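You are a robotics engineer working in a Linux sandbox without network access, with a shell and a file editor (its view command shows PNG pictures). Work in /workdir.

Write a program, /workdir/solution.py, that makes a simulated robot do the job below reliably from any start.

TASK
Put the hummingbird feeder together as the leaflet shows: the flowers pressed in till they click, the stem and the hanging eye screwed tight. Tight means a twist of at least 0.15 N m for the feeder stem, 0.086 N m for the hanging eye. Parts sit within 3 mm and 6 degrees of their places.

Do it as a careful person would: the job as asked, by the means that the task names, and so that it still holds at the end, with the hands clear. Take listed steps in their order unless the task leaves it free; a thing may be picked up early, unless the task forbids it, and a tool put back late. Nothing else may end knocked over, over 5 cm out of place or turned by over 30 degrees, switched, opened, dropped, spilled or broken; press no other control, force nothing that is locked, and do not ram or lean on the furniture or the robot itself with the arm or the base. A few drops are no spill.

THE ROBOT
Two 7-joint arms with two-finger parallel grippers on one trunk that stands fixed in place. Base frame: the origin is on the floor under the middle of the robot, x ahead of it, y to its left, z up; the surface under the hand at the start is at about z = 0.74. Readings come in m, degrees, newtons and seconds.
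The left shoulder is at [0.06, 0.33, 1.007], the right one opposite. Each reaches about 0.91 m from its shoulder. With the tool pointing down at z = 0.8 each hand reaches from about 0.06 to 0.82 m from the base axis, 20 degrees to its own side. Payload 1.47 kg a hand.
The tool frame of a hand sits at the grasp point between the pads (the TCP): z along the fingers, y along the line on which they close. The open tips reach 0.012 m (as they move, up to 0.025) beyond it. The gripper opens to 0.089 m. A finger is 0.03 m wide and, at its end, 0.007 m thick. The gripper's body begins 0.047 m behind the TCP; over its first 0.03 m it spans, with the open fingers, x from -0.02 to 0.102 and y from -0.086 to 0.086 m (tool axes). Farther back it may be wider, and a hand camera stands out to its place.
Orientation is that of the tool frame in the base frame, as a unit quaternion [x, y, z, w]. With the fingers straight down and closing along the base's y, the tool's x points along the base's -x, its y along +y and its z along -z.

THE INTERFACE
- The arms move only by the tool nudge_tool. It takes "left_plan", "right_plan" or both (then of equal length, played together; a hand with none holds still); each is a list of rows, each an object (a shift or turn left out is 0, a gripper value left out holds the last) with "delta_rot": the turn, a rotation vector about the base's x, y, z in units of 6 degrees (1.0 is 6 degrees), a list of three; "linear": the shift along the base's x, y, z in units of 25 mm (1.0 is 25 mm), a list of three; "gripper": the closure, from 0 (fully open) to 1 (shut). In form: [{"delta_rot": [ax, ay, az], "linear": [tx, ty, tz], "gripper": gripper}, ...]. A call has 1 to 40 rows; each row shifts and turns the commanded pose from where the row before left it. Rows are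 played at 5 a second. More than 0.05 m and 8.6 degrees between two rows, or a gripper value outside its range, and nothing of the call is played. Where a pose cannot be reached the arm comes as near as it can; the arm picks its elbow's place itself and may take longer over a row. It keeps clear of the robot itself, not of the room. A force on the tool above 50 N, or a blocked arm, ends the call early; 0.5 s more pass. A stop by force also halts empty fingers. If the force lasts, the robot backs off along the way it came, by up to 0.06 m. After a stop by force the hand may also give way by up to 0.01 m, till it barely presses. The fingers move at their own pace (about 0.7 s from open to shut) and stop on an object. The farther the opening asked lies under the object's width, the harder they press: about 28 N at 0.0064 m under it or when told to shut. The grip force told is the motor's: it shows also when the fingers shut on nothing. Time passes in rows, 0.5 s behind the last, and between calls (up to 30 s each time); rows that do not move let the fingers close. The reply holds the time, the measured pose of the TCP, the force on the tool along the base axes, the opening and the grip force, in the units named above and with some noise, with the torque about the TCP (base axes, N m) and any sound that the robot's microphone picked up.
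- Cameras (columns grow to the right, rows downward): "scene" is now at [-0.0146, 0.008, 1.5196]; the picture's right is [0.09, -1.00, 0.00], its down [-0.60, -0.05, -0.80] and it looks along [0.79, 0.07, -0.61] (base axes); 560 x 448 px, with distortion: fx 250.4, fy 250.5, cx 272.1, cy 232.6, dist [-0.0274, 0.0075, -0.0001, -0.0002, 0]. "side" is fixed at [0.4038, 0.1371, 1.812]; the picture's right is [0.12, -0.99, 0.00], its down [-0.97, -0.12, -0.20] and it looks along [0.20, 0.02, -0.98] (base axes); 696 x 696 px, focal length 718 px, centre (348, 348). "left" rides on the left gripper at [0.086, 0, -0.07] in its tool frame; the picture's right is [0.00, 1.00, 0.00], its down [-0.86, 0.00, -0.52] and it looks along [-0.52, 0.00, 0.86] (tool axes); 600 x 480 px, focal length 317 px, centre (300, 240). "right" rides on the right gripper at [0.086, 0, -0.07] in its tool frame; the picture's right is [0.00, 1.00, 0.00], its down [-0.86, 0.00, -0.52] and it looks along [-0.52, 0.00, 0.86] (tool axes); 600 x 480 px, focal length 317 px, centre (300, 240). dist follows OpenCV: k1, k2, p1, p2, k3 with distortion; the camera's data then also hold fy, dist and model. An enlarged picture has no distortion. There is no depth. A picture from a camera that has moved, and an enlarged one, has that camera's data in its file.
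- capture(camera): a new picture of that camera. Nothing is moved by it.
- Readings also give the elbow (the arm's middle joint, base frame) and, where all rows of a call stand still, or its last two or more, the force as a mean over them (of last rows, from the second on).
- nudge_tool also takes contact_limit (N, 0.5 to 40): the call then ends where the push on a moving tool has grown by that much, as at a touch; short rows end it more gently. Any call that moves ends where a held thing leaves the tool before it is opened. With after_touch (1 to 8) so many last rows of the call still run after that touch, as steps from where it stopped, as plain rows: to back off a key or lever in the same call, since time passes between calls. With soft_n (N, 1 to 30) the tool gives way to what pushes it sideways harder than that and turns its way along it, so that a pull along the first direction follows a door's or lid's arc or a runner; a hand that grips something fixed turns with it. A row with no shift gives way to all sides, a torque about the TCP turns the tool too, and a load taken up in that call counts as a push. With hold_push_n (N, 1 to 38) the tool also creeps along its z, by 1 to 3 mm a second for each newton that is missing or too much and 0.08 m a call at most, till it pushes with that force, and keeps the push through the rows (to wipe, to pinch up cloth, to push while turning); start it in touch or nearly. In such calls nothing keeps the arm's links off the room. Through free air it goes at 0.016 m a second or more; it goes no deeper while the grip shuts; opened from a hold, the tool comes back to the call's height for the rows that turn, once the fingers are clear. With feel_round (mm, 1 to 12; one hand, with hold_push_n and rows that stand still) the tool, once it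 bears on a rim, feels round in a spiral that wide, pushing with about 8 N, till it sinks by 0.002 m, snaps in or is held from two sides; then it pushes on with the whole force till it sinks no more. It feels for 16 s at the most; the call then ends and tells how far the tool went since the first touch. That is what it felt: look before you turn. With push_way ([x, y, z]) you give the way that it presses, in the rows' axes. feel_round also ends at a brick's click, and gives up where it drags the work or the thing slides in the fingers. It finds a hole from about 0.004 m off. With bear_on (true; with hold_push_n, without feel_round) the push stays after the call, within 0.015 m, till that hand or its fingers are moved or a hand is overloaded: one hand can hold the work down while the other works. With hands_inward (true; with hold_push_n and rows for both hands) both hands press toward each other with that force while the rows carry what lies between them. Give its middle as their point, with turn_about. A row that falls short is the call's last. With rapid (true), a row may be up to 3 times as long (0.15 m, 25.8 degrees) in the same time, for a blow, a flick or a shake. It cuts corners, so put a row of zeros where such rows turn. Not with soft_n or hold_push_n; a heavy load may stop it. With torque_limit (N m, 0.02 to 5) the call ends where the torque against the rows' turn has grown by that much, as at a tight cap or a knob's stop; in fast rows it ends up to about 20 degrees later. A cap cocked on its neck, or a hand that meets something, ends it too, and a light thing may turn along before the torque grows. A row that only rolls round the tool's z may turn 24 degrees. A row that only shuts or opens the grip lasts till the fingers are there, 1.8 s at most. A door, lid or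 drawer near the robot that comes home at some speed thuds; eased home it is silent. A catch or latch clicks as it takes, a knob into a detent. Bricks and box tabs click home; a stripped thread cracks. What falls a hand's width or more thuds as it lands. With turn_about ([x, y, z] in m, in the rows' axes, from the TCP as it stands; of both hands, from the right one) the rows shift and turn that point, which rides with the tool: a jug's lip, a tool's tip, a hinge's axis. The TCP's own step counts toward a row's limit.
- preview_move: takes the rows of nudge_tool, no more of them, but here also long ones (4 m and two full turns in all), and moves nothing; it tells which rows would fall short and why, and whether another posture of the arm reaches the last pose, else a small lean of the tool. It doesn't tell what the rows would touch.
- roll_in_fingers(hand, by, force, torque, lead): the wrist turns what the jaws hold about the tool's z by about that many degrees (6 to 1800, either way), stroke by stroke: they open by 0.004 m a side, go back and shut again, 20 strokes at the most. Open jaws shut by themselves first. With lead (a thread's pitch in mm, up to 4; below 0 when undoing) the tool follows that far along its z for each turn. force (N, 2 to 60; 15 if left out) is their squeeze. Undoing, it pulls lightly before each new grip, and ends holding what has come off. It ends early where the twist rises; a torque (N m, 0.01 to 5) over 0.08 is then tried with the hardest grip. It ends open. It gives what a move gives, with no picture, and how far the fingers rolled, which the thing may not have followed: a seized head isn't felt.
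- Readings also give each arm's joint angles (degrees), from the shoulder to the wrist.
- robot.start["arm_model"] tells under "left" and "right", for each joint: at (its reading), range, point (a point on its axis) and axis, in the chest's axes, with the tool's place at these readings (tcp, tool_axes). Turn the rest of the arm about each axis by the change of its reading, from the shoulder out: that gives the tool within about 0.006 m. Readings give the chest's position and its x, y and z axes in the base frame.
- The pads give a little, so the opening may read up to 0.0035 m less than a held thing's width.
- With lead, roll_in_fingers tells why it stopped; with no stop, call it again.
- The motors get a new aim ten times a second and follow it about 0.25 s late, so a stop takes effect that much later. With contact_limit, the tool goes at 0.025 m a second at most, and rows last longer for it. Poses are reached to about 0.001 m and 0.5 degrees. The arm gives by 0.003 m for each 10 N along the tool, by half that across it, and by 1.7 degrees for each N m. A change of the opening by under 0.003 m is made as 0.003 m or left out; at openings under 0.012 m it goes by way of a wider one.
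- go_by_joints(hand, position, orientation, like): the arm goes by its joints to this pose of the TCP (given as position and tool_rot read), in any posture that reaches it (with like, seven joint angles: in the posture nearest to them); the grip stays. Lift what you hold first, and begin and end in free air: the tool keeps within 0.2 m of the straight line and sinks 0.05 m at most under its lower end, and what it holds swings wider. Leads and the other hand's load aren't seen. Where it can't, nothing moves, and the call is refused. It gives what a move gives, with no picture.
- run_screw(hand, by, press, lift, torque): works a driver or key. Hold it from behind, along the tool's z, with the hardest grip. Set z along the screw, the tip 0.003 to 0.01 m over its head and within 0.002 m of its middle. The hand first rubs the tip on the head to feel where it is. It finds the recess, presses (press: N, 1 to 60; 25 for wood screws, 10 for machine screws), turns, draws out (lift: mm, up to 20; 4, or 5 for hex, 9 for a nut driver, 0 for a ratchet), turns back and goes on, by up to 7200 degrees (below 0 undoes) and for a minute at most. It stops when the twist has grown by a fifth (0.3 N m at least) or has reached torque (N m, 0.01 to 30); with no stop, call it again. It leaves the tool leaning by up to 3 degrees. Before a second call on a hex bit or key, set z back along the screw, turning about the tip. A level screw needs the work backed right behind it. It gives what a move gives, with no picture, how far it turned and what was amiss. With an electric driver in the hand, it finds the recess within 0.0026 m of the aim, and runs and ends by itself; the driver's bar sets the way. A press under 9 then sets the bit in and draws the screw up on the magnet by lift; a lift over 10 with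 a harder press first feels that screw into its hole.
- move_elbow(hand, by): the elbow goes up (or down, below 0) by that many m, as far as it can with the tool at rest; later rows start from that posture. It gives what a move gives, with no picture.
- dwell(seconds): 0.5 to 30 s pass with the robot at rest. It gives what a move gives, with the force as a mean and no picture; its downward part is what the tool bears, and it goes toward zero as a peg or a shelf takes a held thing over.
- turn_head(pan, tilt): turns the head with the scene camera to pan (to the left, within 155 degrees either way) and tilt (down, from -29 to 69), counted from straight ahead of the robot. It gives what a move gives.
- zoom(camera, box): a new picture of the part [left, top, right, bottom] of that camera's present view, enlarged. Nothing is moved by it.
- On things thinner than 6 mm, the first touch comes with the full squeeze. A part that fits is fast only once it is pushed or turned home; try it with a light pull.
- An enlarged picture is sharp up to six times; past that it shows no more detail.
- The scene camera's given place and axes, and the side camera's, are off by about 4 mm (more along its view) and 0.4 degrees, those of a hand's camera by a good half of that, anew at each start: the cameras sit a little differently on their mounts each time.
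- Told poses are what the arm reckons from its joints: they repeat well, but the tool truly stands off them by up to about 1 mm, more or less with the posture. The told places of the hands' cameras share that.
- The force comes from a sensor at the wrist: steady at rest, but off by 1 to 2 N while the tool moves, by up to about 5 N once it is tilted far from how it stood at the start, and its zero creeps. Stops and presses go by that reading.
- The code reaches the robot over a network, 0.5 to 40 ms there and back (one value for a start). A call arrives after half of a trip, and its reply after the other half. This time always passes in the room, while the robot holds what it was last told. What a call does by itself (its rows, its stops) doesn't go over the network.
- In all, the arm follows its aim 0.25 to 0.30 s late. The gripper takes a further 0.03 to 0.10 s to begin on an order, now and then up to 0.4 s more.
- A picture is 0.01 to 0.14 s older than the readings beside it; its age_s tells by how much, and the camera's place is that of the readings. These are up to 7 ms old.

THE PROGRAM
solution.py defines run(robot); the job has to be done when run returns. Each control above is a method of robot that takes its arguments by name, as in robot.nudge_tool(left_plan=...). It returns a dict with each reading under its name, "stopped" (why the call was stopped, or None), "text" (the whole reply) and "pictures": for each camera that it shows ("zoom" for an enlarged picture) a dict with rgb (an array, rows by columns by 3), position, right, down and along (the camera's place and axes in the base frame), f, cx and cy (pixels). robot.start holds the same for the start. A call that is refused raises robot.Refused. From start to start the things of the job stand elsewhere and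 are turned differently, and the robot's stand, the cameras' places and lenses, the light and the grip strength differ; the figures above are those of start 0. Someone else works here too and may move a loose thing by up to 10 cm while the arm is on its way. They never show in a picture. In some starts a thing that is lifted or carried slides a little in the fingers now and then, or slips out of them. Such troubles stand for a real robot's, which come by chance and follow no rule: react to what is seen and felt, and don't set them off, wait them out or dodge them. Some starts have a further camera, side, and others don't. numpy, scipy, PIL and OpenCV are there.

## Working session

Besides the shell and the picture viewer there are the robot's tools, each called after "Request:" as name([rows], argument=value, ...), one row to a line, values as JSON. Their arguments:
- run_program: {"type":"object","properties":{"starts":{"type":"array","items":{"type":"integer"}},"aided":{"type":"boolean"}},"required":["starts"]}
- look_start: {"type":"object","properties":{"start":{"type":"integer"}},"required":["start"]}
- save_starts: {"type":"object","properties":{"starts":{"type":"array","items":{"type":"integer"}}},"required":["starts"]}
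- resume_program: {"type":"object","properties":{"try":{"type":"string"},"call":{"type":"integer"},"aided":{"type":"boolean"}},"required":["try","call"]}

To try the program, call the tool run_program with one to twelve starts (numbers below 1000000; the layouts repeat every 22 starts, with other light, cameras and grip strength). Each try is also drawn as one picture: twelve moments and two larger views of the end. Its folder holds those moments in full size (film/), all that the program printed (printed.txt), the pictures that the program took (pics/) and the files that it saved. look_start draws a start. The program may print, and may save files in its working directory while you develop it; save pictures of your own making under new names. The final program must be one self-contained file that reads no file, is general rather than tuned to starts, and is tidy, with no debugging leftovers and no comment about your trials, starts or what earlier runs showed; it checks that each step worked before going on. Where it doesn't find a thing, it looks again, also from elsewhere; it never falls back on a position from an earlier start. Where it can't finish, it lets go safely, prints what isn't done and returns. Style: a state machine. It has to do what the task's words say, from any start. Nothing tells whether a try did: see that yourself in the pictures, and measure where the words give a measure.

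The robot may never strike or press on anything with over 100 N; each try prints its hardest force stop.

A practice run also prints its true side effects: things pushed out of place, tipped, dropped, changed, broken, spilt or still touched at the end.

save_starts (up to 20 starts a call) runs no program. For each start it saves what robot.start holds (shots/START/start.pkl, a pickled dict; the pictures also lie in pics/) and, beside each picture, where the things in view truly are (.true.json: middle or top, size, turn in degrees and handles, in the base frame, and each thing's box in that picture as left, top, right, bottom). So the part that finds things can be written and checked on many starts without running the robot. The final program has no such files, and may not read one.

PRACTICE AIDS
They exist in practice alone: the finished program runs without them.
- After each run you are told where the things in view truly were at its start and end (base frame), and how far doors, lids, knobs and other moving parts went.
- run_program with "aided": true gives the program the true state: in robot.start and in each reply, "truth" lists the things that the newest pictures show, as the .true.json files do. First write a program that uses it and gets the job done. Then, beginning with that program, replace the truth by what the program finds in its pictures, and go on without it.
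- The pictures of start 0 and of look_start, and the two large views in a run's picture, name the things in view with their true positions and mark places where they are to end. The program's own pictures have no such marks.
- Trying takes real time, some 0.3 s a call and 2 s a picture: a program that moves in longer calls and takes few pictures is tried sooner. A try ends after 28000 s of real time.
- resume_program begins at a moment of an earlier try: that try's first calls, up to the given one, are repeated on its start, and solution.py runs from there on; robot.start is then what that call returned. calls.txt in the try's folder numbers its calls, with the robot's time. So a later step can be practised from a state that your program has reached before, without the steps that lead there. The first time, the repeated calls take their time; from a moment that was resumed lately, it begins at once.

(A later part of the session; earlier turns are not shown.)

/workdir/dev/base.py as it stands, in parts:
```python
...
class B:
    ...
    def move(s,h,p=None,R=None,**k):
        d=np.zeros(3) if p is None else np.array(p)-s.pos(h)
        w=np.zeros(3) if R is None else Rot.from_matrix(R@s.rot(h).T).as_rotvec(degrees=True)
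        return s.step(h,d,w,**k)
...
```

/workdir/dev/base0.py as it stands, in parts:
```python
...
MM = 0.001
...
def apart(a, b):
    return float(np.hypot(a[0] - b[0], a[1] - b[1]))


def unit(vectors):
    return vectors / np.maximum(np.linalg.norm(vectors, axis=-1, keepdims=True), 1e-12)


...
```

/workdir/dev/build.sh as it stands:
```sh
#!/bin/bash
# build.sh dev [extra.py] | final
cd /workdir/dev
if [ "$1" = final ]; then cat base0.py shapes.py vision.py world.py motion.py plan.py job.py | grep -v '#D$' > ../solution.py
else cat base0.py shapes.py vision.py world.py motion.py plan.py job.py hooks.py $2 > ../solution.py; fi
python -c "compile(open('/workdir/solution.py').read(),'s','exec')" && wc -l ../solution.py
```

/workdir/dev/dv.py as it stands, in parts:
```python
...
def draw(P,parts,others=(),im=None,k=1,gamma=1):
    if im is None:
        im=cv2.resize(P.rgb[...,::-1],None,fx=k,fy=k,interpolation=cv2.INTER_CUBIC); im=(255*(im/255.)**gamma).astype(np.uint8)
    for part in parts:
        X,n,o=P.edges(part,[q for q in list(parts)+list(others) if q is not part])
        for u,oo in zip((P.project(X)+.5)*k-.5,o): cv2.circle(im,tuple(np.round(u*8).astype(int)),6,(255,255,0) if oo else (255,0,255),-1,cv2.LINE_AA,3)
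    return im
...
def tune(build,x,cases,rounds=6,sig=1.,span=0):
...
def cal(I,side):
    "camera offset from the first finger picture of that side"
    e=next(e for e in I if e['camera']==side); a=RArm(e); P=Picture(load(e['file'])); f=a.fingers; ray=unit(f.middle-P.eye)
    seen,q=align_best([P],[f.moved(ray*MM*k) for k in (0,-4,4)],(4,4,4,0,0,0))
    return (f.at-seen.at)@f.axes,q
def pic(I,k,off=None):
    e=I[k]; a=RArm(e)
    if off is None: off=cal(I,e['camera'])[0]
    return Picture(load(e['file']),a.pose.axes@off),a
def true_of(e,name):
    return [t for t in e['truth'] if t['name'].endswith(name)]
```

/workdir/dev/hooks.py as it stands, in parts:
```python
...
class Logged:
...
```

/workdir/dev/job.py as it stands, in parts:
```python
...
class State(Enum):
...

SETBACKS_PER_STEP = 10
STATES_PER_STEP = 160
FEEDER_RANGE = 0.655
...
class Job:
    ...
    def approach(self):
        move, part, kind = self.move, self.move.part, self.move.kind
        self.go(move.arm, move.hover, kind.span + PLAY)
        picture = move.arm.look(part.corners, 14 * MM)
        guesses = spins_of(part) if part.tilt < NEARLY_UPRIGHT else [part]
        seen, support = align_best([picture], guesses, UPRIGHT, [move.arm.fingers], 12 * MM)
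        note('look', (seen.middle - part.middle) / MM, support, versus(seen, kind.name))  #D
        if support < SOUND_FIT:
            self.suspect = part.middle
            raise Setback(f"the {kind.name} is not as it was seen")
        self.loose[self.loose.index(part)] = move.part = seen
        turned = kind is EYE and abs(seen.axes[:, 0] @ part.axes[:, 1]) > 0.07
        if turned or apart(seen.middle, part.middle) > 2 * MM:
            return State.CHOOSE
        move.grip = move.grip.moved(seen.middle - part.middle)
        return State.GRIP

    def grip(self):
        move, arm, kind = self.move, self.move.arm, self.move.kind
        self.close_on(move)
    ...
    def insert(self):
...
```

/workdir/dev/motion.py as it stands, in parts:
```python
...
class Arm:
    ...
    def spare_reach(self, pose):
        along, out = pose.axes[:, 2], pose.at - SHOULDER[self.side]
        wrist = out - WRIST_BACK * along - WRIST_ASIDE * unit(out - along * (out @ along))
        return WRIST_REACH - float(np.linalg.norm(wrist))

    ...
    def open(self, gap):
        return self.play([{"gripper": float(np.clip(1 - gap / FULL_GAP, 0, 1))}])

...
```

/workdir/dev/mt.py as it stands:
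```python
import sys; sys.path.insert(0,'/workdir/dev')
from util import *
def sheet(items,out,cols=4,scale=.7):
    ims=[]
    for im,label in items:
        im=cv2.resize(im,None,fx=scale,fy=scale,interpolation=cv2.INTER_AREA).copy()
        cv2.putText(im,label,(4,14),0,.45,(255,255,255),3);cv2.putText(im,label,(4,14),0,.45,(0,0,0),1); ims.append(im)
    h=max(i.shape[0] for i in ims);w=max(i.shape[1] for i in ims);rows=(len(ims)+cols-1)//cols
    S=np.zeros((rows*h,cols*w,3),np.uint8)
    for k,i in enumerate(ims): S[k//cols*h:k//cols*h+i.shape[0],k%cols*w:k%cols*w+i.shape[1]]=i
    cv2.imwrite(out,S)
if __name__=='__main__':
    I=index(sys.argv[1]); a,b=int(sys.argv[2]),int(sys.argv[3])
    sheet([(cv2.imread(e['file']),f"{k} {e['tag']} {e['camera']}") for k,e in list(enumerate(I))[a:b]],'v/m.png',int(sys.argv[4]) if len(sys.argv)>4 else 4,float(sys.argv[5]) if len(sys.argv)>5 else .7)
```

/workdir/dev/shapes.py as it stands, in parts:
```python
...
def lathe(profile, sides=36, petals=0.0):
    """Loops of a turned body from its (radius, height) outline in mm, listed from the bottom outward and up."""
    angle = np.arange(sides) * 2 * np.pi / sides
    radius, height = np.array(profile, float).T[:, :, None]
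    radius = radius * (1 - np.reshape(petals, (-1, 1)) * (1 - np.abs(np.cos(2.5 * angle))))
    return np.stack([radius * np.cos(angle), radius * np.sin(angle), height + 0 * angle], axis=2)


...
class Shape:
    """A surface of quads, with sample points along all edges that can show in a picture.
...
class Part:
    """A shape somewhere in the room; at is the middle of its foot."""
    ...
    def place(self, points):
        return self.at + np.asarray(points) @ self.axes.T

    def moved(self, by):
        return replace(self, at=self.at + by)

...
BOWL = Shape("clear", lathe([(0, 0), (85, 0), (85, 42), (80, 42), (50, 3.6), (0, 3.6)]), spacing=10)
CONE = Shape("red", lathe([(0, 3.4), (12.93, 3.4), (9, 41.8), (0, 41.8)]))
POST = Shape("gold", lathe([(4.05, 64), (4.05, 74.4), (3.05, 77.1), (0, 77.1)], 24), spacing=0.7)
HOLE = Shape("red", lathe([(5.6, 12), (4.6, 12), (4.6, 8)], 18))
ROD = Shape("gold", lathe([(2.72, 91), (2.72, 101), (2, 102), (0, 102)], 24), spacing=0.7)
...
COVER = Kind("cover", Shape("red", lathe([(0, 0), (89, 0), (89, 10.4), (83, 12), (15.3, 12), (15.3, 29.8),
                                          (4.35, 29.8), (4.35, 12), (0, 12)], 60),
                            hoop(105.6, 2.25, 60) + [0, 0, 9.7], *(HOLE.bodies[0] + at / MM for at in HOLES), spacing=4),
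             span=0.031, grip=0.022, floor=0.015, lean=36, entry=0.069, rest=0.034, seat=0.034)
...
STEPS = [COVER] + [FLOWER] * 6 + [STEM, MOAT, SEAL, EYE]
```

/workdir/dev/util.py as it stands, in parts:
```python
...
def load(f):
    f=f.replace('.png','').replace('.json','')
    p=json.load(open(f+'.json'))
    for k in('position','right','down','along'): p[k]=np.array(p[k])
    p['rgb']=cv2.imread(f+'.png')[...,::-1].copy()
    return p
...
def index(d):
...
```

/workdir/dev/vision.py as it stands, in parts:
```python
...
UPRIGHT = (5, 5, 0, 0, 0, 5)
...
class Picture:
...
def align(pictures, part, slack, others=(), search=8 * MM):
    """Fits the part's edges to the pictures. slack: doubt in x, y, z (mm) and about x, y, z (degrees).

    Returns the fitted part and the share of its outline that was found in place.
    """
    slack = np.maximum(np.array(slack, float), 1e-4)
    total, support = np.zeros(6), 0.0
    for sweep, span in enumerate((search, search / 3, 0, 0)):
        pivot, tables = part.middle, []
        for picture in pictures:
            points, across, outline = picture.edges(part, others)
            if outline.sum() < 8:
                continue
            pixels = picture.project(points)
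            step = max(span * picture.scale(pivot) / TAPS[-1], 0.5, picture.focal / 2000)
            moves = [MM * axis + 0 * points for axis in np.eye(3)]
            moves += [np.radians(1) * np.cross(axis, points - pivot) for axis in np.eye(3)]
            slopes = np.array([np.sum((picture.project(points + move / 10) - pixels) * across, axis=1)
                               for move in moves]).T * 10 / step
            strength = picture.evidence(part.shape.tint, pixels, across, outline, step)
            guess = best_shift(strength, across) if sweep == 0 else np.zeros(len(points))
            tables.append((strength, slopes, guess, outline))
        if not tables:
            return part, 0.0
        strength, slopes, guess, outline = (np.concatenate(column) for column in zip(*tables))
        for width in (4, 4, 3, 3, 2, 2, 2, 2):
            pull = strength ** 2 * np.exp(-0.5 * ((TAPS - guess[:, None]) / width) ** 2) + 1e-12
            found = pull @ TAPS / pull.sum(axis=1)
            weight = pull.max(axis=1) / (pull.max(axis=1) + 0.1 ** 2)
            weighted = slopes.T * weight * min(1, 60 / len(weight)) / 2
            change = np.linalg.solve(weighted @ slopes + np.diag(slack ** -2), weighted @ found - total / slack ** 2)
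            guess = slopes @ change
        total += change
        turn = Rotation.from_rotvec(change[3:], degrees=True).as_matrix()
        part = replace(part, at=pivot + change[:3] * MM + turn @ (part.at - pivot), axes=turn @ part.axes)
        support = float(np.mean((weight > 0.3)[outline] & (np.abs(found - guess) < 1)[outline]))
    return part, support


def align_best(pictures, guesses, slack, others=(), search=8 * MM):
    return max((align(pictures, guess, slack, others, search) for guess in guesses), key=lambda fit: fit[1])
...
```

```bash
cd /workdir; cat > dev/pr.py <<'E'
import sys,re
t=open(f'/workdir/runs/{sys.argv[1]}/printed.txt').read().rstrip()
t=re.sub(r'\n     ',' | ',t); L=t.split('\n')
a=int(sys.argv[2]) if len(sys.argv)>2 else 0; b=int(sys.argv[3]) if len(sys.argv)>3 else None
print('\n'.join(l[:420] for l in L[a:b])); print(len(L),'lines')
E
python dev/pr.py 017_start0 0 26; python dev/pr.py 017_start1 0 44
```

```text
SURVEY n=2 t=1 | stock 11 0.849 ()
LOCATE n=6 t=13 | basin [0.6635 0.1322 0.7400] 0.927 | basin [0.6634 0.1324 0.7400] 0.875 | feeder [0.6634 0.1324 0.7400] 0.000 vs[0.4 -0.6 0.0 tilt 0/0] | head offset [-0.005 -0.002 0.000]
SURVEY n=12 t=21 | stock 11 0.851 ()
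CHOOSE n=15 t=25 | move cover left <[0.6515 0.4373 0.7796] y10 l0> <[0.6634 0.1324 0.8136] y-18 l0> True
APPROACH n=16 t=25 | look [3.50 -1.06 0.00] 0.248 vs[1.0 0.2 0.0 tilt 0/0]
Setback in APPROACH: the cover is not as it was seen
RECOVER n=19 t=30
SURVEY n=21 t=32 | stock 10 0.848 ([0.6515 0.4373 0.7549])
LOCATE n=24 t=36 | basin [0.6633 0.1325 0.7400] 0.919 | basin [0.6631 0.1327 0.7400] 0.969 | feeder [0.6631 0.1327 0.7400] 0.000 vs[0.1 -0.3 0.0 tilt 0/0] | head offset [-0.001 -0.001 0.000]
SURVEY n=28 t=42 | stock 10 0.846 ([0.6556 0.4376 0.7549])
CHOOSE n=31 t=46
STUDY n=31 t=46 | study [0.6556 0.4376 0.7549] 0.844 ([0.6549 0.4359 0.7414] 0.337 157.7 vs[0.9 -0.1 0.9 tilt 0/0])
CHOOSE n=35 t=52 | move cover left <[0.6547 0.4359 0.7810] y10 l0> <[0.6632 0.1326 0.8136] y-18 l-0> True
APPROACH n=36 t=52 | look [-0.43 0.43 0.00] 0.861 vs[0.4 0.3 0.9 tilt 0/0]
GRIP n=39 t=59 | gap 0.030 [27.60] [-0.10 -0.30 0.20] | gripped [0.27 -0.46 39.10] 0.769 vs[1.3 0.8 0.9 tilt 0/0] | bias [-0.07 0.03 -0.14]
AIM n=49 t=69 | held [0.49 0.27 -0.00] 0.564 | held is vs[1.1 -0.4 1.4 tilt 0/0]
INSERT n=51 t=74 | down [0.000 0.000 0.000] 1.396 [-0.40 0.10 1.20] True None
RELEASE n=53 t=80
CHECK n=55 t=82
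Setback in CHECK: the cover is not to be seen on the basin
RECOVER n=56 t=82
SURVEY n=58 t=84 | stock 10 0.848 ([0.6524 0.1309 0.7940])
CHOOSE n=61 t=88
STUDY n=61 t=88 | study [0.6524 0.1309 0.7940] 0.830 ([0.6625 0.1309 0.7757] 0.239 65.4 vs[-0.5 -2.1 1.4 tilt 0/0])
CHOOSE n=66 t=96 | move cover left <[0.6626 0.1310 0.8153] y-18 l0> <[0.6631 0.1327 0.8136] y-18 l0> True
APPROACH n=67 t=96 | look [1.33 1.93 -0.00] 0.588 vs[0.9 -0.2 1.4 tilt 0/0]
119 lines
SURVEY n=2 t=1 | stock 11 0.806 ()
LOCATE n=6 t=13 | basin [0.6513 0.1658 0.7400] 0.919 | basin [0.6513 0.1658 0.7400] 0.773 | feeder [0.6513 0.1658 0.7400] 0.000 vs[0.3 -1.2 0.0 tilt 0/0] | head offset [0.004 0.002 0.000]
SURVEY n=12 t=21 | stock 11 0.817 ()
CHOOSE n=15 t=25 | move cover left <[0.6314 0.4308 0.7796] y10 l0> <[0.6513 0.1658 0.8136] y-16 l0> True
APPROACH n=16 t=25 | look [1.74 1.23 0.00] 0.776 vs[0.1 -1.0 0.0 tilt 0/0]
CHOOSE n=19 t=30 | move cover left <[0.6331 0.4320 0.7796] y10 l0> <[0.6513 0.1658 0.8136] y-16 l-0> True
APPROACH n=20 t=30 | look [0.096 0.039 0.000] 0.769 vs[0.2 -1.0 0.0 tilt 0/0]
GRIP n=22 t=31 | gap 0.030 [28.10] [0.100 -0.100 -0.100] | gripped [-0.85 -0.21 39.79] 0.690 vs[0.4 -0.9 0.0 tilt 0/0] | bias [0.12 0.21 0.25]
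AIM n=32 t=42 | held [0.43 0.59 0.00] 0.408 | slid [0.6762 0.6480 0.7376] [0.002 -0.004 0.000] 0.644 | held is vs[-0.2 -1.0 0.3 tilt 0/0]
INSERT n=34 t=46 | down [0.000 0.000 0.000] 0.266 [-0.5000 0.3000 0.9000] True None
RELEASE n=38 t=54
CHECK n=40 t=56 | feeder [0.6518 0.1656 0.7400] 10.8 vs[0.8 -1.4 -0.0 tilt 0/0] | check [-0.13 -0.04 0.56] 0.906
SURVEY n=42 t=56 | stock 10 0.816 ()
CHOOSE n=45 t=61 | move flower left <[0.6009 0.0190 0.7851] y-90 l0> <[0.7068 0.1761 0.8131] y-13 l0> True
APPROACH n=46 t=61 | look [1.50 -1.63 0.00] 0.854 vs[-0.5 -1.2 0.0 tilt 0/0]
CHOOSE n=49 t=68 | move flower left <[0.6025 0.0168 0.7851] y-30 l0> <[0.7068 0.1761 0.8131] y-13 l0> True
APPROACH n=50 t=68 | look [-0.79 0.41 0.00] 0.858 vs[-0.3 -1.0 0.0 tilt 0/0]
GRIP n=52 t=71 | gap 0.030 [27.90] [0.20 0.00 -0.30] | gripped [0.79 0.12 39.60] 0.747 vs[-0.4 -0.1 -0.0 tilt 0/0] | bias [-0.49 -0.05 0.49]
AIM n=59 t=79 | held [-0.10 -0.15 -0.00] 0.748 | held is vs[-0.7 -1.1 -0.5 tilt 0/0] | target [1.06 0.15 -0.00] 0.200
Setback in AIM: the place for the flower is not where it was
RECOVER n=61 t=83
SET_DOWN n=61 t=83 | set down [-0.068 -0.096 -0.001]
SURVEY n=65 t=92 | stock 10 0.821 ()
LOCATE n=68 t=97 | feeder [0.6520 0.1656 0.7400] 10.8 vs[1.0 -1.4 0.0 tilt 0/0] | head offset [0.006 0.000 0.000]
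SURVEY n=71 t=103 | stock 10 0.815 ()
CHOOSE n=74 t=107 | move flower left <[0.6032 0.0166 0.7851] y-75 l0> <[0.7070 0.1762 0.8131] y-13 l0> True
APPROACH n=75 t=107 | look [-0.44 -0.11 0.00] 0.728 vs[-0.1 -1.0 0.0 tilt 0/0]
GRIP n=78 t=114 | gap 0.030 [27.70] [0.30 -0.40 -0.10] | gripped [0.71 0.09 39.30] 0.710 vs[-0.1 -1.0 0.0 tilt 0/0] | bias [-0.11 -0.01 0.10]
AIM n=84 t=120 | held [-0.78 0.02 -0.00] 0.748 | held is vs[-0.4 -0.2 -0.6 tilt 0/0] | target [0.63 -0.16 -0.00] 0.200
Setback in AIM: the place for the flower is not where it was
RECOVER n=86 t=124
SET_DOWN n=86 t=124 | set down [-0.09 0.79 0.00]
SURVEY n=90 t=133 | stock 10 0.812 ()
LOCATE n=93 t=138 | feeder [0.6519 0.1657 0.7400] 10.8 vs[0.9 -1.3 0.0 tilt 0/0] | head offset [0.006 0.000 0.000]
SURVEY n=96 t=144 | stock 10 0.816 ()
CHOOSE n=99 t=148 | move flower left <[0.6032 0.0166 0.7851] y-75 l0> <[0.7069 0.1763 0.8131] y-13 l0> True
APPROACH n=100 t=148 | look [-0.41 0.36 0.00] 0.744 vs[-0.0 -0.6 0.0 tilt 0/0]
GRIP n=103 t=155 | gap 0.030 [27.70] [0.60 -0.50 -0.20] | gripped [1.57 0.40 39.00] 0.709 vs[-0.1 -1.3 0.0 tilt 0/0] | bias [-0.17 -0.01 0.17]
AIM n=115 t=167 | held [-1.18 0.13 -0.00] 0.590 | slid [-0.07 0.23 -1.06] [-0.010 -0.004 0.000] 0.735 | held is vs[0.0 -1.3 0.5 tilt 1/0] | target [0.67 -0.23 -0.00] 0.250
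Setback in AIM: the place for the flower is not where it was
RECOVER n=117 t=171
SET_DOWN n=117 t=171 | set down [-1.07 -2.06 0.86]
SURVEY n=121 t=180 | stock 10 0.814 ()
LOCATE n=124 t=185 | feeder [0.6516 0.1660 0.7400] 10.8 vs[0.6 -1.0 0.0 tilt 0/0] | head offset [0.005 0.001 0.000]
121 lines
```

```bash
cd /workdir; cat >> dev/hooks.py <<'E'
FITS=[]
_align=align; _look=Arm.look
def describe(p):
    for n,s in [(k.name,k.shape) for k in STEPS]+[('BOWL',BOWL),('CONE',CONE),('POST',POST),('HOLE',HOLE),('ROD',ROD)]:
        if p.shape is s: return (n,p.at,p.axes)
    return ((p.shape.tint,p.shape.bodies),p.at,p.axes)
def align(pictures,part,slack,others=(),search=8*MM):
    out=_align(pictures,part,slack,others,search)
    if Logged.me.tag!='STUDY':
        fr=sys._getframe(1)
        while fr.f_code.co_name in('<genexpr>','align_best'): fr=fr.f_back
        FITS.append(dict(n=[p.n for p in pictures],eye=[p.eye for p in pictures],part=describe(part),out=describe(out[0]),q=out[1],slack=slack,search=search,others=[describe(o) for o in others],tag=Logged.me.tag,by=fr.f_code.co_name))
    return out
def look(s,*a):
    p=_look(s,*a); p.n=Logged.me.n; return p
Arm.look=look
_save=Logged.save
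Logged.save=lambda s:(_save(s),pickle.dump(FITS,open('fits.pkl','wb')))
E
cat >> dev/dv.py <<'E'
def undescribe(d):
    S={k.name:k.shape for k in STEPS}; S.update(BOWL=BOWL,CONE=CONE,POST=POST,HOLE=HOLE,ROD=ROD)
    return Part(S[d[0]] if isinstance(d[0],str) else Shape(d[0][0],*d[0][1]),d[1],d[2])
class Fits:
    def __init__(s,d):
        s.d=d; s.I={e['n']:e for e in index(d)}; best={}
        for f in pickle.load(open(d+'/fits.pkl','rb')):
            f['name']=f['part'][0] if isinstance(f['part'][0],str) else 'fingers' if len(f['part'][0][1])==4 else 'seal*'
            k=(f['n'][0],f['name'],f['by'],tuple(f['slack']))
            if k not in best or f['q']>best[k]['q']: best[k]=f
        s.F=list(best.values())
    def case(s,f):
        P=Picture(load(s.I[f['n'][0]]['file'])); P.eye=f['eye'][0]
        return dict(P=P,part=undescribe(f['part']),out=undescribe(f['out']),slack=f['slack'],others=[undescribe(o) for o in f['others']],search=f['search'],e=s.I[f['n'][0]],f=f)
    def show(s,f):
        c=s.case(f); return draw(c['P'],[c['out']],c['others'],gamma=.7),f"{s.d[-9:]} n{f['n'][0]} {f['by']} {f['name']} {f['q']:.2f}"
E
cat > dev/fv.py <<'E'
from dv import *
# fv.py run maxq [cols scale] or run n1,n2
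X=Fits('runs/'+sys.argv[1]); a=sys.argv[2]
F=[f for f in X.F if (f['q']<float(a) if '.' in a else str(f['n'][0]) in a.split(','))][:12]
sheet([X.show(f) for f in F],'v/m.png',int(sys.argv[3]) if len(sys.argv)>3 else 3,float(sys.argv[4]) if len(sys.argv)>4 else .8)
E
python - <<'E'
import sys; sys.path.insert(0,'/workdir/dev')
from mt import *
I=index('runs/017_start0'); J=index('runs/017_start1')
sheet([(cv2.imread(e['file']),f"{e['n']} {e['tag']}") for e in I if e['n'] in(19,51,56)]+[(cv2.imread(e['file']),f"{e['n']} {e['tag']}") for e in J if e['n'] in(41,61,86)],'v/m.png',3,.8)
E
```

```text
(no output)
```

View /workdir/v/m.png

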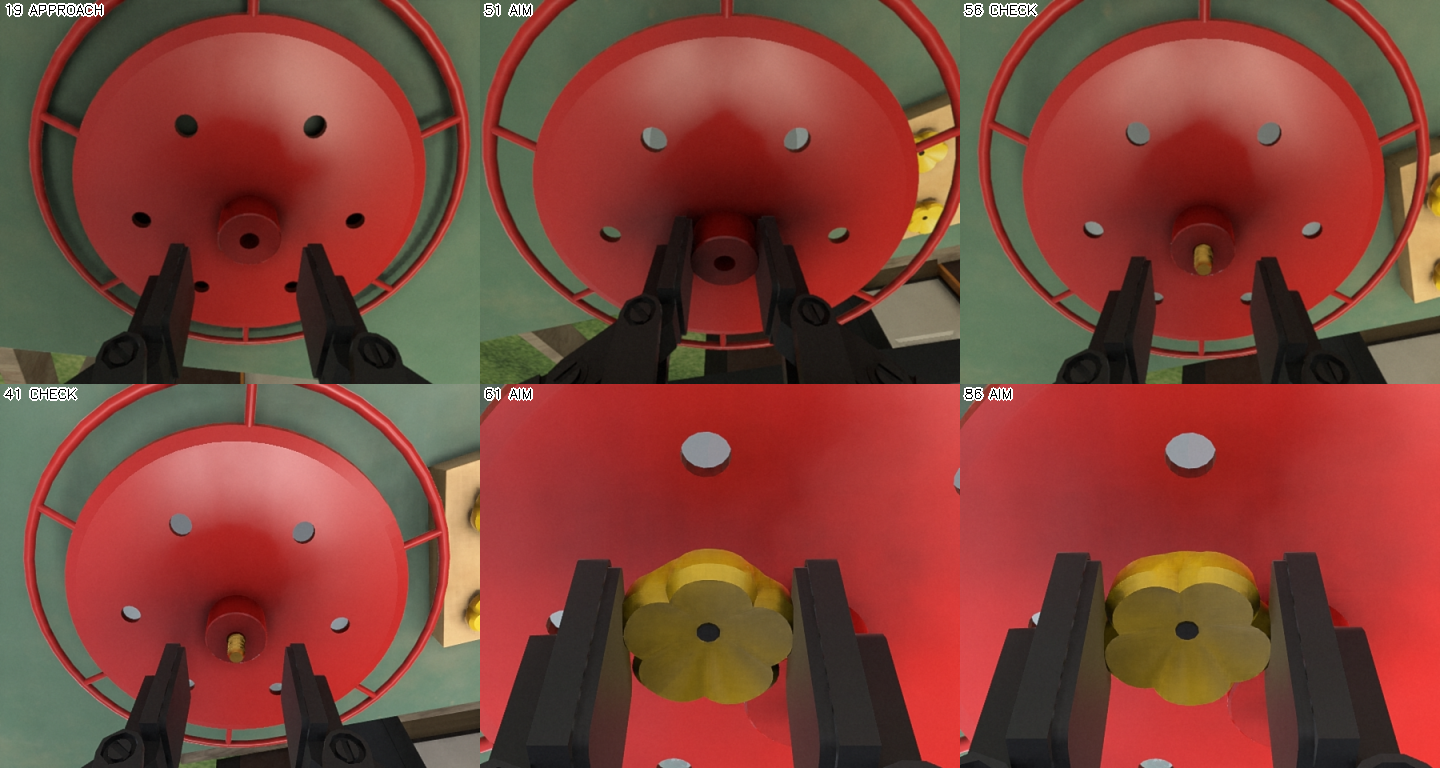

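```bash
cd /workdir; python - <<'E'
s=open('dev/vision.py').read()
s=s.replace('''    Returns the fitted part and the share of its outline that was found in place.
    """
    slack = np.maximum(np.array(slack, float), 1e-4)
    total, support = np.zeros(6), 0.0
''','''    A part whose height or axis is known may also look a little nearer or farther than it is.
    Returns the fitted part and the share of its outline that was found in place.
    """
    slack = np.maximum([*slack, 2.0 * (min(slack[:3]) < 1)], 1e-4)
    ways = MM * np.array([*np.eye(3), unit(part.middle - pictures[0].eye)])
    total, support = np.zeros(7), 0.0
''')
s=s.replace('''            moves = [MM * axis + 0 * points for axis in np.eye(3)]
            moves += [np.radians(1) * np.cross(axis, points - pivot) for axis in np.eye(3)]
''','''            moves = [*ways[:3], *(np.radians(1) * np.cross(axis, points - pivot) for axis in np.eye(3)), ways[3]]
''')
s=s.replace('''        turn = Rotation.from_rotvec(change[3:], degrees=True).as_matrix()
        part = replace(part, at=pivot + change[:3] * MM + turn @ (part.at - pivot), axes=turn @ part.axes)
''','''        turn = Rotation.from_rotvec(change[3:6], degrees=True).as_matrix()
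        part = replace(part, at=pivot + change[[0, 1, 2, 6]] @ ways + turn @ (part.at - pivot), axes=turn @ part.axes)
''')
s=s.replace("    return part, support\n\n\ndef align_best","    return part.moved(-total[6] * ways[3]), support\n\n\ndef align_best")
s=s.replace('''        if not tables:
            return part, 0.0''','''        if not tables:
            return part, 0.0''')
open('dev/vision.py','w').write(s)
E
cat > dev/t13.py <<'E'
from dv import *
ims=[];cases=[]
I=index('runs/017_start0'); off=cal(I,'left')[0]
for k,e in enumerate(I):
    if e['n'] in (19,51,56):
        P,a=pic(I,k,off); t=true_of(e,'cover')[0]; at=np.r_[t['centre'][:2],t['foot_top_z'][0]]
        p,q=align([P],Part(COVER.shape,at+[.004,.003,0]),UPRIGHT,[a.fingers],.012); print((p.at-at)/MM,q,t['foot_top_z'])
I=index('runs/017_start1'); off=cal(I,'left')[0]
for k,e in enumerate(I):
    if e['n'] in (61,86,117):
        P,a=pic(I,k,off); p=Part(HOLE,np.array([.7075,.1761,.774]))
        cases.append(dict(P=P,part=p,slack=(2,2,0,0,0,0),search=.003))
mk=lambda x,_:Shape('red',lathe([(x[0]+1,12),(x[0],12),(x[0],x[1]),(x[0]+1,x[1])][::-1],18),spacing=.7)
x=tune(mk,[4.6,9],cases,6,1,.001)
for c in cases: ims.append((draw(c['P'],[c['fit']],k=4)[200:600,900:1400],''))
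sheet(ims,'v/m.png',3,1)
E
python dev/t13.py
```

```text
[-0.22 -0.21  0.  ] 0.7974452554744526 [0.74, 0.77]
[-0.32  0.07  0.  ] 0.5857142857142857 [0.828, 0.859]
[ 0.11 -0.22  0.  ] 0.7815884476534296 [0.774, 0.804]
0 q 0.19 [4.58 9.14]
1 q 0.17 [4.56 9.2 ]
2 q 0.16 [4.55 9.21]
3 q 0.15 [4.53 9.2 ]
4 q 0.14 [4.52 9.19]
5 q 0.16 [4.5  9.17]
sd [0.02 0.3 ]
```

View /workdir/v/m.png

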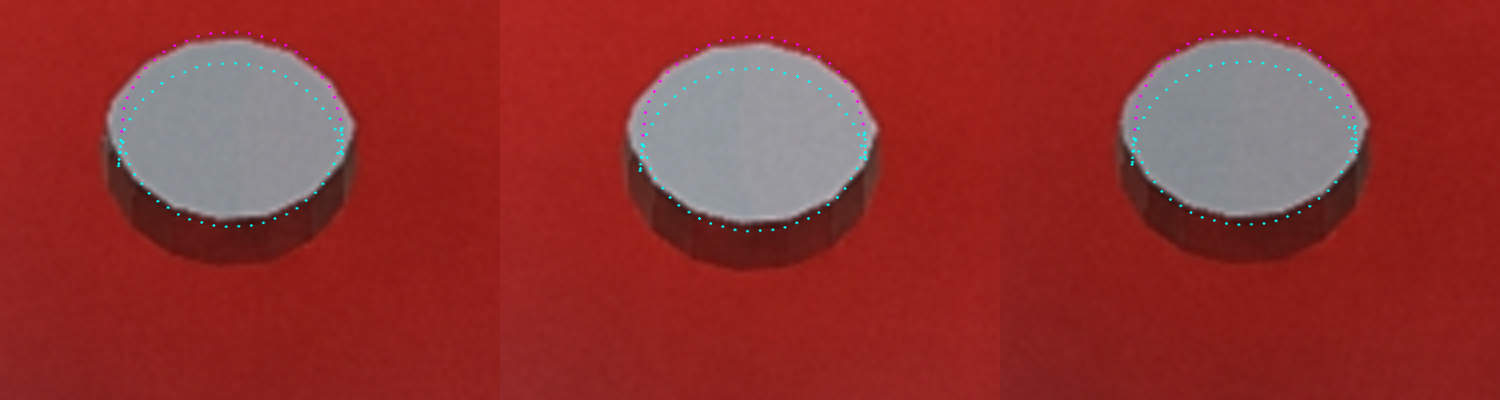

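```bash
cd /workdir; sed -i 's/\[::-1\],18)/,18)/; s/tune(mk,\[4.6,9\]/tune(mk,[5,9.3]/' dev/t13.py; python dev/t13.py | tail -3
```

```text
4 q 0.96 [5.18 8.38]
5 q 0.96 [5.18 8.38]
sd [0.01 0.07]
```

View /workdir/v/m.png

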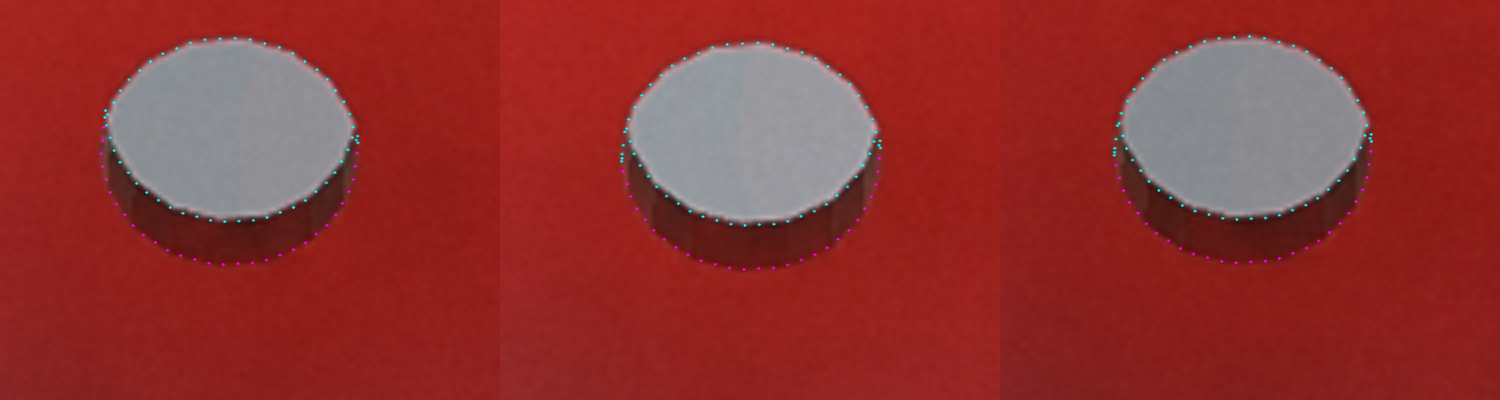

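```bash
cd /workdir; python - <<'E'
s=open('dev/shapes.py').read()
s=s.replace('lathe([(5.6, 12), (4.6, 12), (4.6, 8)], 18))','lathe([(6.2, 12), (5.18, 12), (5.18, 8.4), (6.2, 8.4)], 18), spacing=0.7)')
open('dev/shapes.py','w').write(s)
s=open('dev/job.py').read()
s=s.replace('''        if turned or apart(seen.middle, part.middle) > 2 * MM:
            return State.CHOOSE
        move.grip = move.grip.moved(seen.middle - part.middle)
        return State.GRIP
''','''        move.grip = move.grip.moved(seen.middle - part.middle)
        if turned or apart(seen.middle, part.middle) > 6 * MM or move.arm.spare_reach(move.hover) < -2 * MM:
            return State.CHOOSE
        return State.GRIP
''')
s=s.replace("SETBACKS_PER_STEP = 10","SETBACKS_PER_STEP = 10\nSETBACKS_PER_STEP = 4  #D")
open('dev/job.py','w').write(s)
E
dev/build.sh dev
```

```text
1537 ../solution.py
```

Request:
run_program(starts=[0,1], aided=true)

```text
start 0: the program ran to its end; ended at 286 s after 191 calls; force stops 0; side effects: none; picture: runs/018_start0/film.png
truly, at the start (base frame, m): feeder basin middle [0.663, 0.133, 0.778], turned -88.0 degrees; feeder cover middle [0.654, 0.436, 0.755], turned -80.0 degrees; ant moat middle [0.813, -0.096, 0.753], turned -86.0 degrees; moat seal middle [0.705, -0.142, 0.744], turned -108.0 degrees; feeder flower middle [0.565, -0.013, 0.757], turned -83.0 degrees; feeder flower middle [0.573, -0.077, 0.757], turned -83.0 degrees; feeder flower middle [0.58, -0.14, 0.757], turned -83.0 degrees; feeder flower middle [0.629, -0.006, 0.757], turned -83.0 degrees; feeder flower middle [0.636, -0.069, 0.757], turned -83.0 degrees; feeder flower middle [0.644, -0.133, 0.757], turned -83.0 degrees; feeder stem middle [0.804, 0.016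, 0.791], turned -55.0 degrees; hanging eye middle [0.814, -0.166, 0.764], turned -123.0 degrees; flower block middle [0.605, -0.073, 0.749], turned -83.0 degrees
truly, at the end (base frame, m): feeder basin middle [0.675, 0.133, 0.778], turned -89.0 degrees; feeder cover middle [0.674, 0.133, 0.789], turned -109.0 degrees; ant moat middle [0.813, -0.096, 0.753], turned -86.0 degrees; moat seal middle [0.705, -0.142, 0.744], turned -108.0 degrees; feeder flower middle [0.729, 0.144, 0.785], turned -49.0 degrees; feeder flower middle [0.573, -0.077, 0.757], turned -83.0 degrees; feeder flower middle [0.58, -0.14, 0.757], turned -83.0 degrees; feeder flower middle [0.629, -0.006, 0.757], turned -83.0 degrees; feeder flower middle [0.636, -0.069, 0.757], turned -83.0 degrees; feeder flower middle [0.644, -0.133, 0.757], turned -83.0 degrees; feeder stem middle [0.804, 0.016, 0.791], turned -55.0 degrees; hanging eye middle [0.814, -0.166, 0.764], turned -123.0 degrees

start 1: the program ran to its end; ended at 288 s after 200 calls; force stops 0; side effects: none; picture: runs/018_start1/film.png
truly, at the start (base frame, m): feeder basin middle [0.651, 0.167, 0.778], turned -84.0 degrees; feeder cover middle [0.633, 0.433, 0.755], turned -81.0 degrees; ant moat middle [0.756, -0.095, 0.753], turned -93.0 degrees; moat seal middle [0.745, -0.177, 0.744], turned -88.0 degrees; feeder flower middle [0.603, 0.018, 0.757], turned -87.0 degrees; feeder flower middle [0.606, -0.046, 0.757], turned -87.0 degrees; feeder flower middle [0.609, -0.11, 0.757], turned -87.0 degrees; feeder flower middle [0.667, 0.021, 0.757], turned -87.0 degrees; feeder flower middle [0.67, -0.043, 0.757], turned -87.0 degrees; feeder flower middle [0.673, -0.107, 0.757], turned -87.0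 degrees; feeder stem middle [0.795, -0.016, 0.791], turned -99.0 degrees; hanging eye middle [0.856, -0.172, 0.764], turned -86.0 degrees; flower block middle [0.638, -0.044, 0.749], turned -87.0 degrees
truly, at the end (base frame, m): feeder basin middle [0.662, 0.165, 0.778], turned -85.0 degrees; feeder cover middle [0.661, 0.165, 0.789], turned -109.0 degrees; ant moat middle [0.756, -0.095, 0.753], turned -93.0 degrees; moat seal middle [0.745, -0.177, 0.744], turned -88.0 degrees; feeder flower middle [0.717, 0.176, 0.785], turned -11.0 degrees; feeder flower middle [0.606, -0.046, 0.757], turned -87.0 degrees; feeder flower middle [0.609, -0.11, 0.757], turned -87.0 degrees; feeder flower middle [0.667, 0.021, 0.757], turned -87.0 degrees; feeder flower middle [0.67, -0.043, 0.757], turned -87.0 degrees; feeder flower middle [0.673, -0.107, 0.757], turned -87.0 degrees; feeder stem middle [0.795, -0.016, 0.791], turned -99.0 degrees; hanging eye middle [0.856, -0.172, 0.764], turned -86.0 degrees
```

```bash
cd /workdir; python dev/pr.py 018_start0 3 30; python dev/pr.py 018_start1 10 24; python dev/fv.py 018_start0 0.5
```

```text
CHOOSE n=15 t=26 | move cover left <[0.6542 0.4359 0.7796] y10 l0> <[0.6633 0.1324 0.8136] y-18 l0> True
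APPROACH n=16 t=26 | look [-0.43 0.09 0.00] 0.816 vs[-0.2 -0.1 -0.0 tilt 0/0]
GRIP n=19 t=31 | gap 0.030 [28.00] [0.100 -0.100 0.000] | gripped [-0.56 0.18 39.50] 0.673 vs[-0.7 -0.7 0.0 tilt 0/0] | bias [-1.15 0.23 1.45]
AIM n=27 t=39 | held [0.23 0.18 -0.00] 0.547 | held is vs[-0.5 -0.6 -0.3 tilt 0/0]
INSERT n=29 t=44 | down [0.000 0.000 0.000] 0.102 [-0.20 0.20 0.50] True None
RELEASE n=32 t=51
CHECK n=34 t=53 | feeder [0.6641 0.1320 0.7400] 11.9 vs[1.1 -1.0 -0.0 tilt 0/0] | check [-0.0039 0.1598 1.0781] 0.922
SURVEY n=36 t=53 | stock 10 0.848 ()
CHOOSE n=39 t=58 | move flower left <[0.5652 -0.0156 0.7851] y-49 l0> <[0.7189 0.1435 0.8131] y-16 l0> True
APPROACH n=40 t=58 | look [0.23 1.56 0.00] 0.820 vs[0.5 -0.7 0.0 tilt 0/0]
GRIP n=43 t=65 | gap 0.030 [28.00] [0.10 -0.10 0.50] | gripped [-0.53 0.47 39.20] 0.759 vs[-0.2 -1.1 -0.0 tilt 0/0] | bias [-1.48 0.01 1.56]
AIM n=48 t=70 | held [-0.33 -0.09 -0.00] 0.816 | held is vs[-0.1 -0.3 0.2 tilt 0/0] | target [0.21 -0.17 0.00] 0.982
INSERT n=50 t=74 | down [0.000 0.000 0.000] -2.7 [-0.10 -0.20 0.50] True None
PRESS n=52 t=78 | press 18 True [-4.20 1.70 17.70] [0.7214 0.1431 0.8134]
RELEASE n=54 t=81
Setback in RELEASE: the left hand fell short of its aim
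RECOVER n=56 t=84
SURVEY n=58 t=86 | stock 9 0.850 ([0.7173 0.1415 0.7980])
LOCATE n=61 t=91 | feeder [0.6664 0.1317 0.7400] 11.3 vs[1.4 -1.3 -0.0 tilt 0/0] | head offset [-0.002 -0.003 0.000]
SURVEY n=64 t=97 | stock 9 0.850 ([0.7176 0.1417 0.7980])
CHOOSE n=67 t=102
STUDY n=67 t=102 | study [0.7176 0.1417 0.7980] 0.819 ([0.7216 0.1428 0.7758] 1.167 -5.5 vs[0.6 -0.2 1.7 tilt 1/0])
CHOOSE n=71 t=109 | move flower left <[0.7220 0.1427 0.8154] y-16 l0> <[0.7208 0.1427 0.8136] y-16 l1> True
APPROACH n=72 t=109 | look [-0.75 0.62 0.01] 0.801 vs[0.5 -0.4 1.7 tilt 1/0]
GRIP n=75 t=115 | gap 0.030 [28.00] [0.40 -0.10 0.20] | gripped [0.47 0.39 39.72] 0.757 vs[0.8 -0.8 1.7 tilt 1/0] | bias [0.05 0.08 -0.32]
PRESS n=79 t=120 | press 18 False [-3.70 2.00 18.10] [0.7231 0.1434 0.8153] | press 26 False [-1.50 1.60 25.30] [0.7255 0.1436 0.8150] | press 36 False [-3.50 3.20 35.60] [0.7271 0.1440 0.8134]
RELEASE n=85 t=128
68 lines
SURVEY n=33 t=49 | stock 10 0.817 ()
CHOOSE n=36 t=54 | move flower left <[0.6050 0.0189 0.7851] y-90 l0> <[0.7070 0.1782 0.8131] y-13 l0> True
APPROACH n=37 t=54 | look [-2.86 -1.81 0.00] 0.855 vs[-0.7 -1.4 0.0 tilt 0/0]
GRIP n=40 t=61 | gap 0.030 [27.90] [0.20 -0.10 -0.30] | gripped [0.54 0.12 39.00] 0.809 vs[-0.4 -1.6 0.0 tilt 0/0] | bias [-0.015 -0.018 0.001]
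AIM n=48 t=69 | held [-0.25 0.24 0.00] 0.828 | held is vs[-0.4 -1.1 -0.0 tilt 0/0] | target [0.31 0.02 -0.00] 0.964
INSERT n=50 t=73 | down [0.000 0.000 0.000] -2.7 [0.20 -0.10 0.20] True None
PRESS n=55 t=80 | press 18 True [-4.30 1.10 16.80] [0.7078 0.1784 0.8130]
RELEASE n=57 t=83
Setback in RELEASE: the left hand fell short of its aim
RECOVER n=59 t=85
SURVEY n=61 t=87 | stock 9 0.816 ([0.7055 0.1777 0.7980])
LOCATE n=64 t=92 | feeder [0.6536 0.1658 0.7400] 12.7 vs[0.6 -1.2 -0.0 tilt 0/0] | head offset [0.005 0.001 0.000]
SURVEY n=67 t=98 | stock 9 0.813 ([0.7023 0.1770 0.7980])
CHOOSE n=70 t=102
68 linesTraceback (most recent call last):
  File "/workdir/dev/fv.py", line 5, in <module>
    sheet([X.show(f) for f in F],'v/m.png',int(sys.argv[3]) if len(sys.argv)>3 else 3,float(sys.argv[4]) if len(sys.argv)>4 else .8)
    ~~~~~^^^^^^^^^^^^^^^^^^^^^^^^^^^^^^^^^^^^^^^^^^^^^^^^^^^^^^^^^^^^^^^^^^^^^^^^^^^^^^^^^^^^^^^^^^^^^^^^^^^^^^^^^^^^^^^^^^^^^^^^^^^
  File "/workdir/dev/mt.py", line 8, in sheet
    h=max(i.shape[0] for i in ims);w=max(i.shape[1] for i in ims);rows=(len(ims)+cols-1)//cols
ValueError: max() iterable argument is empty
```

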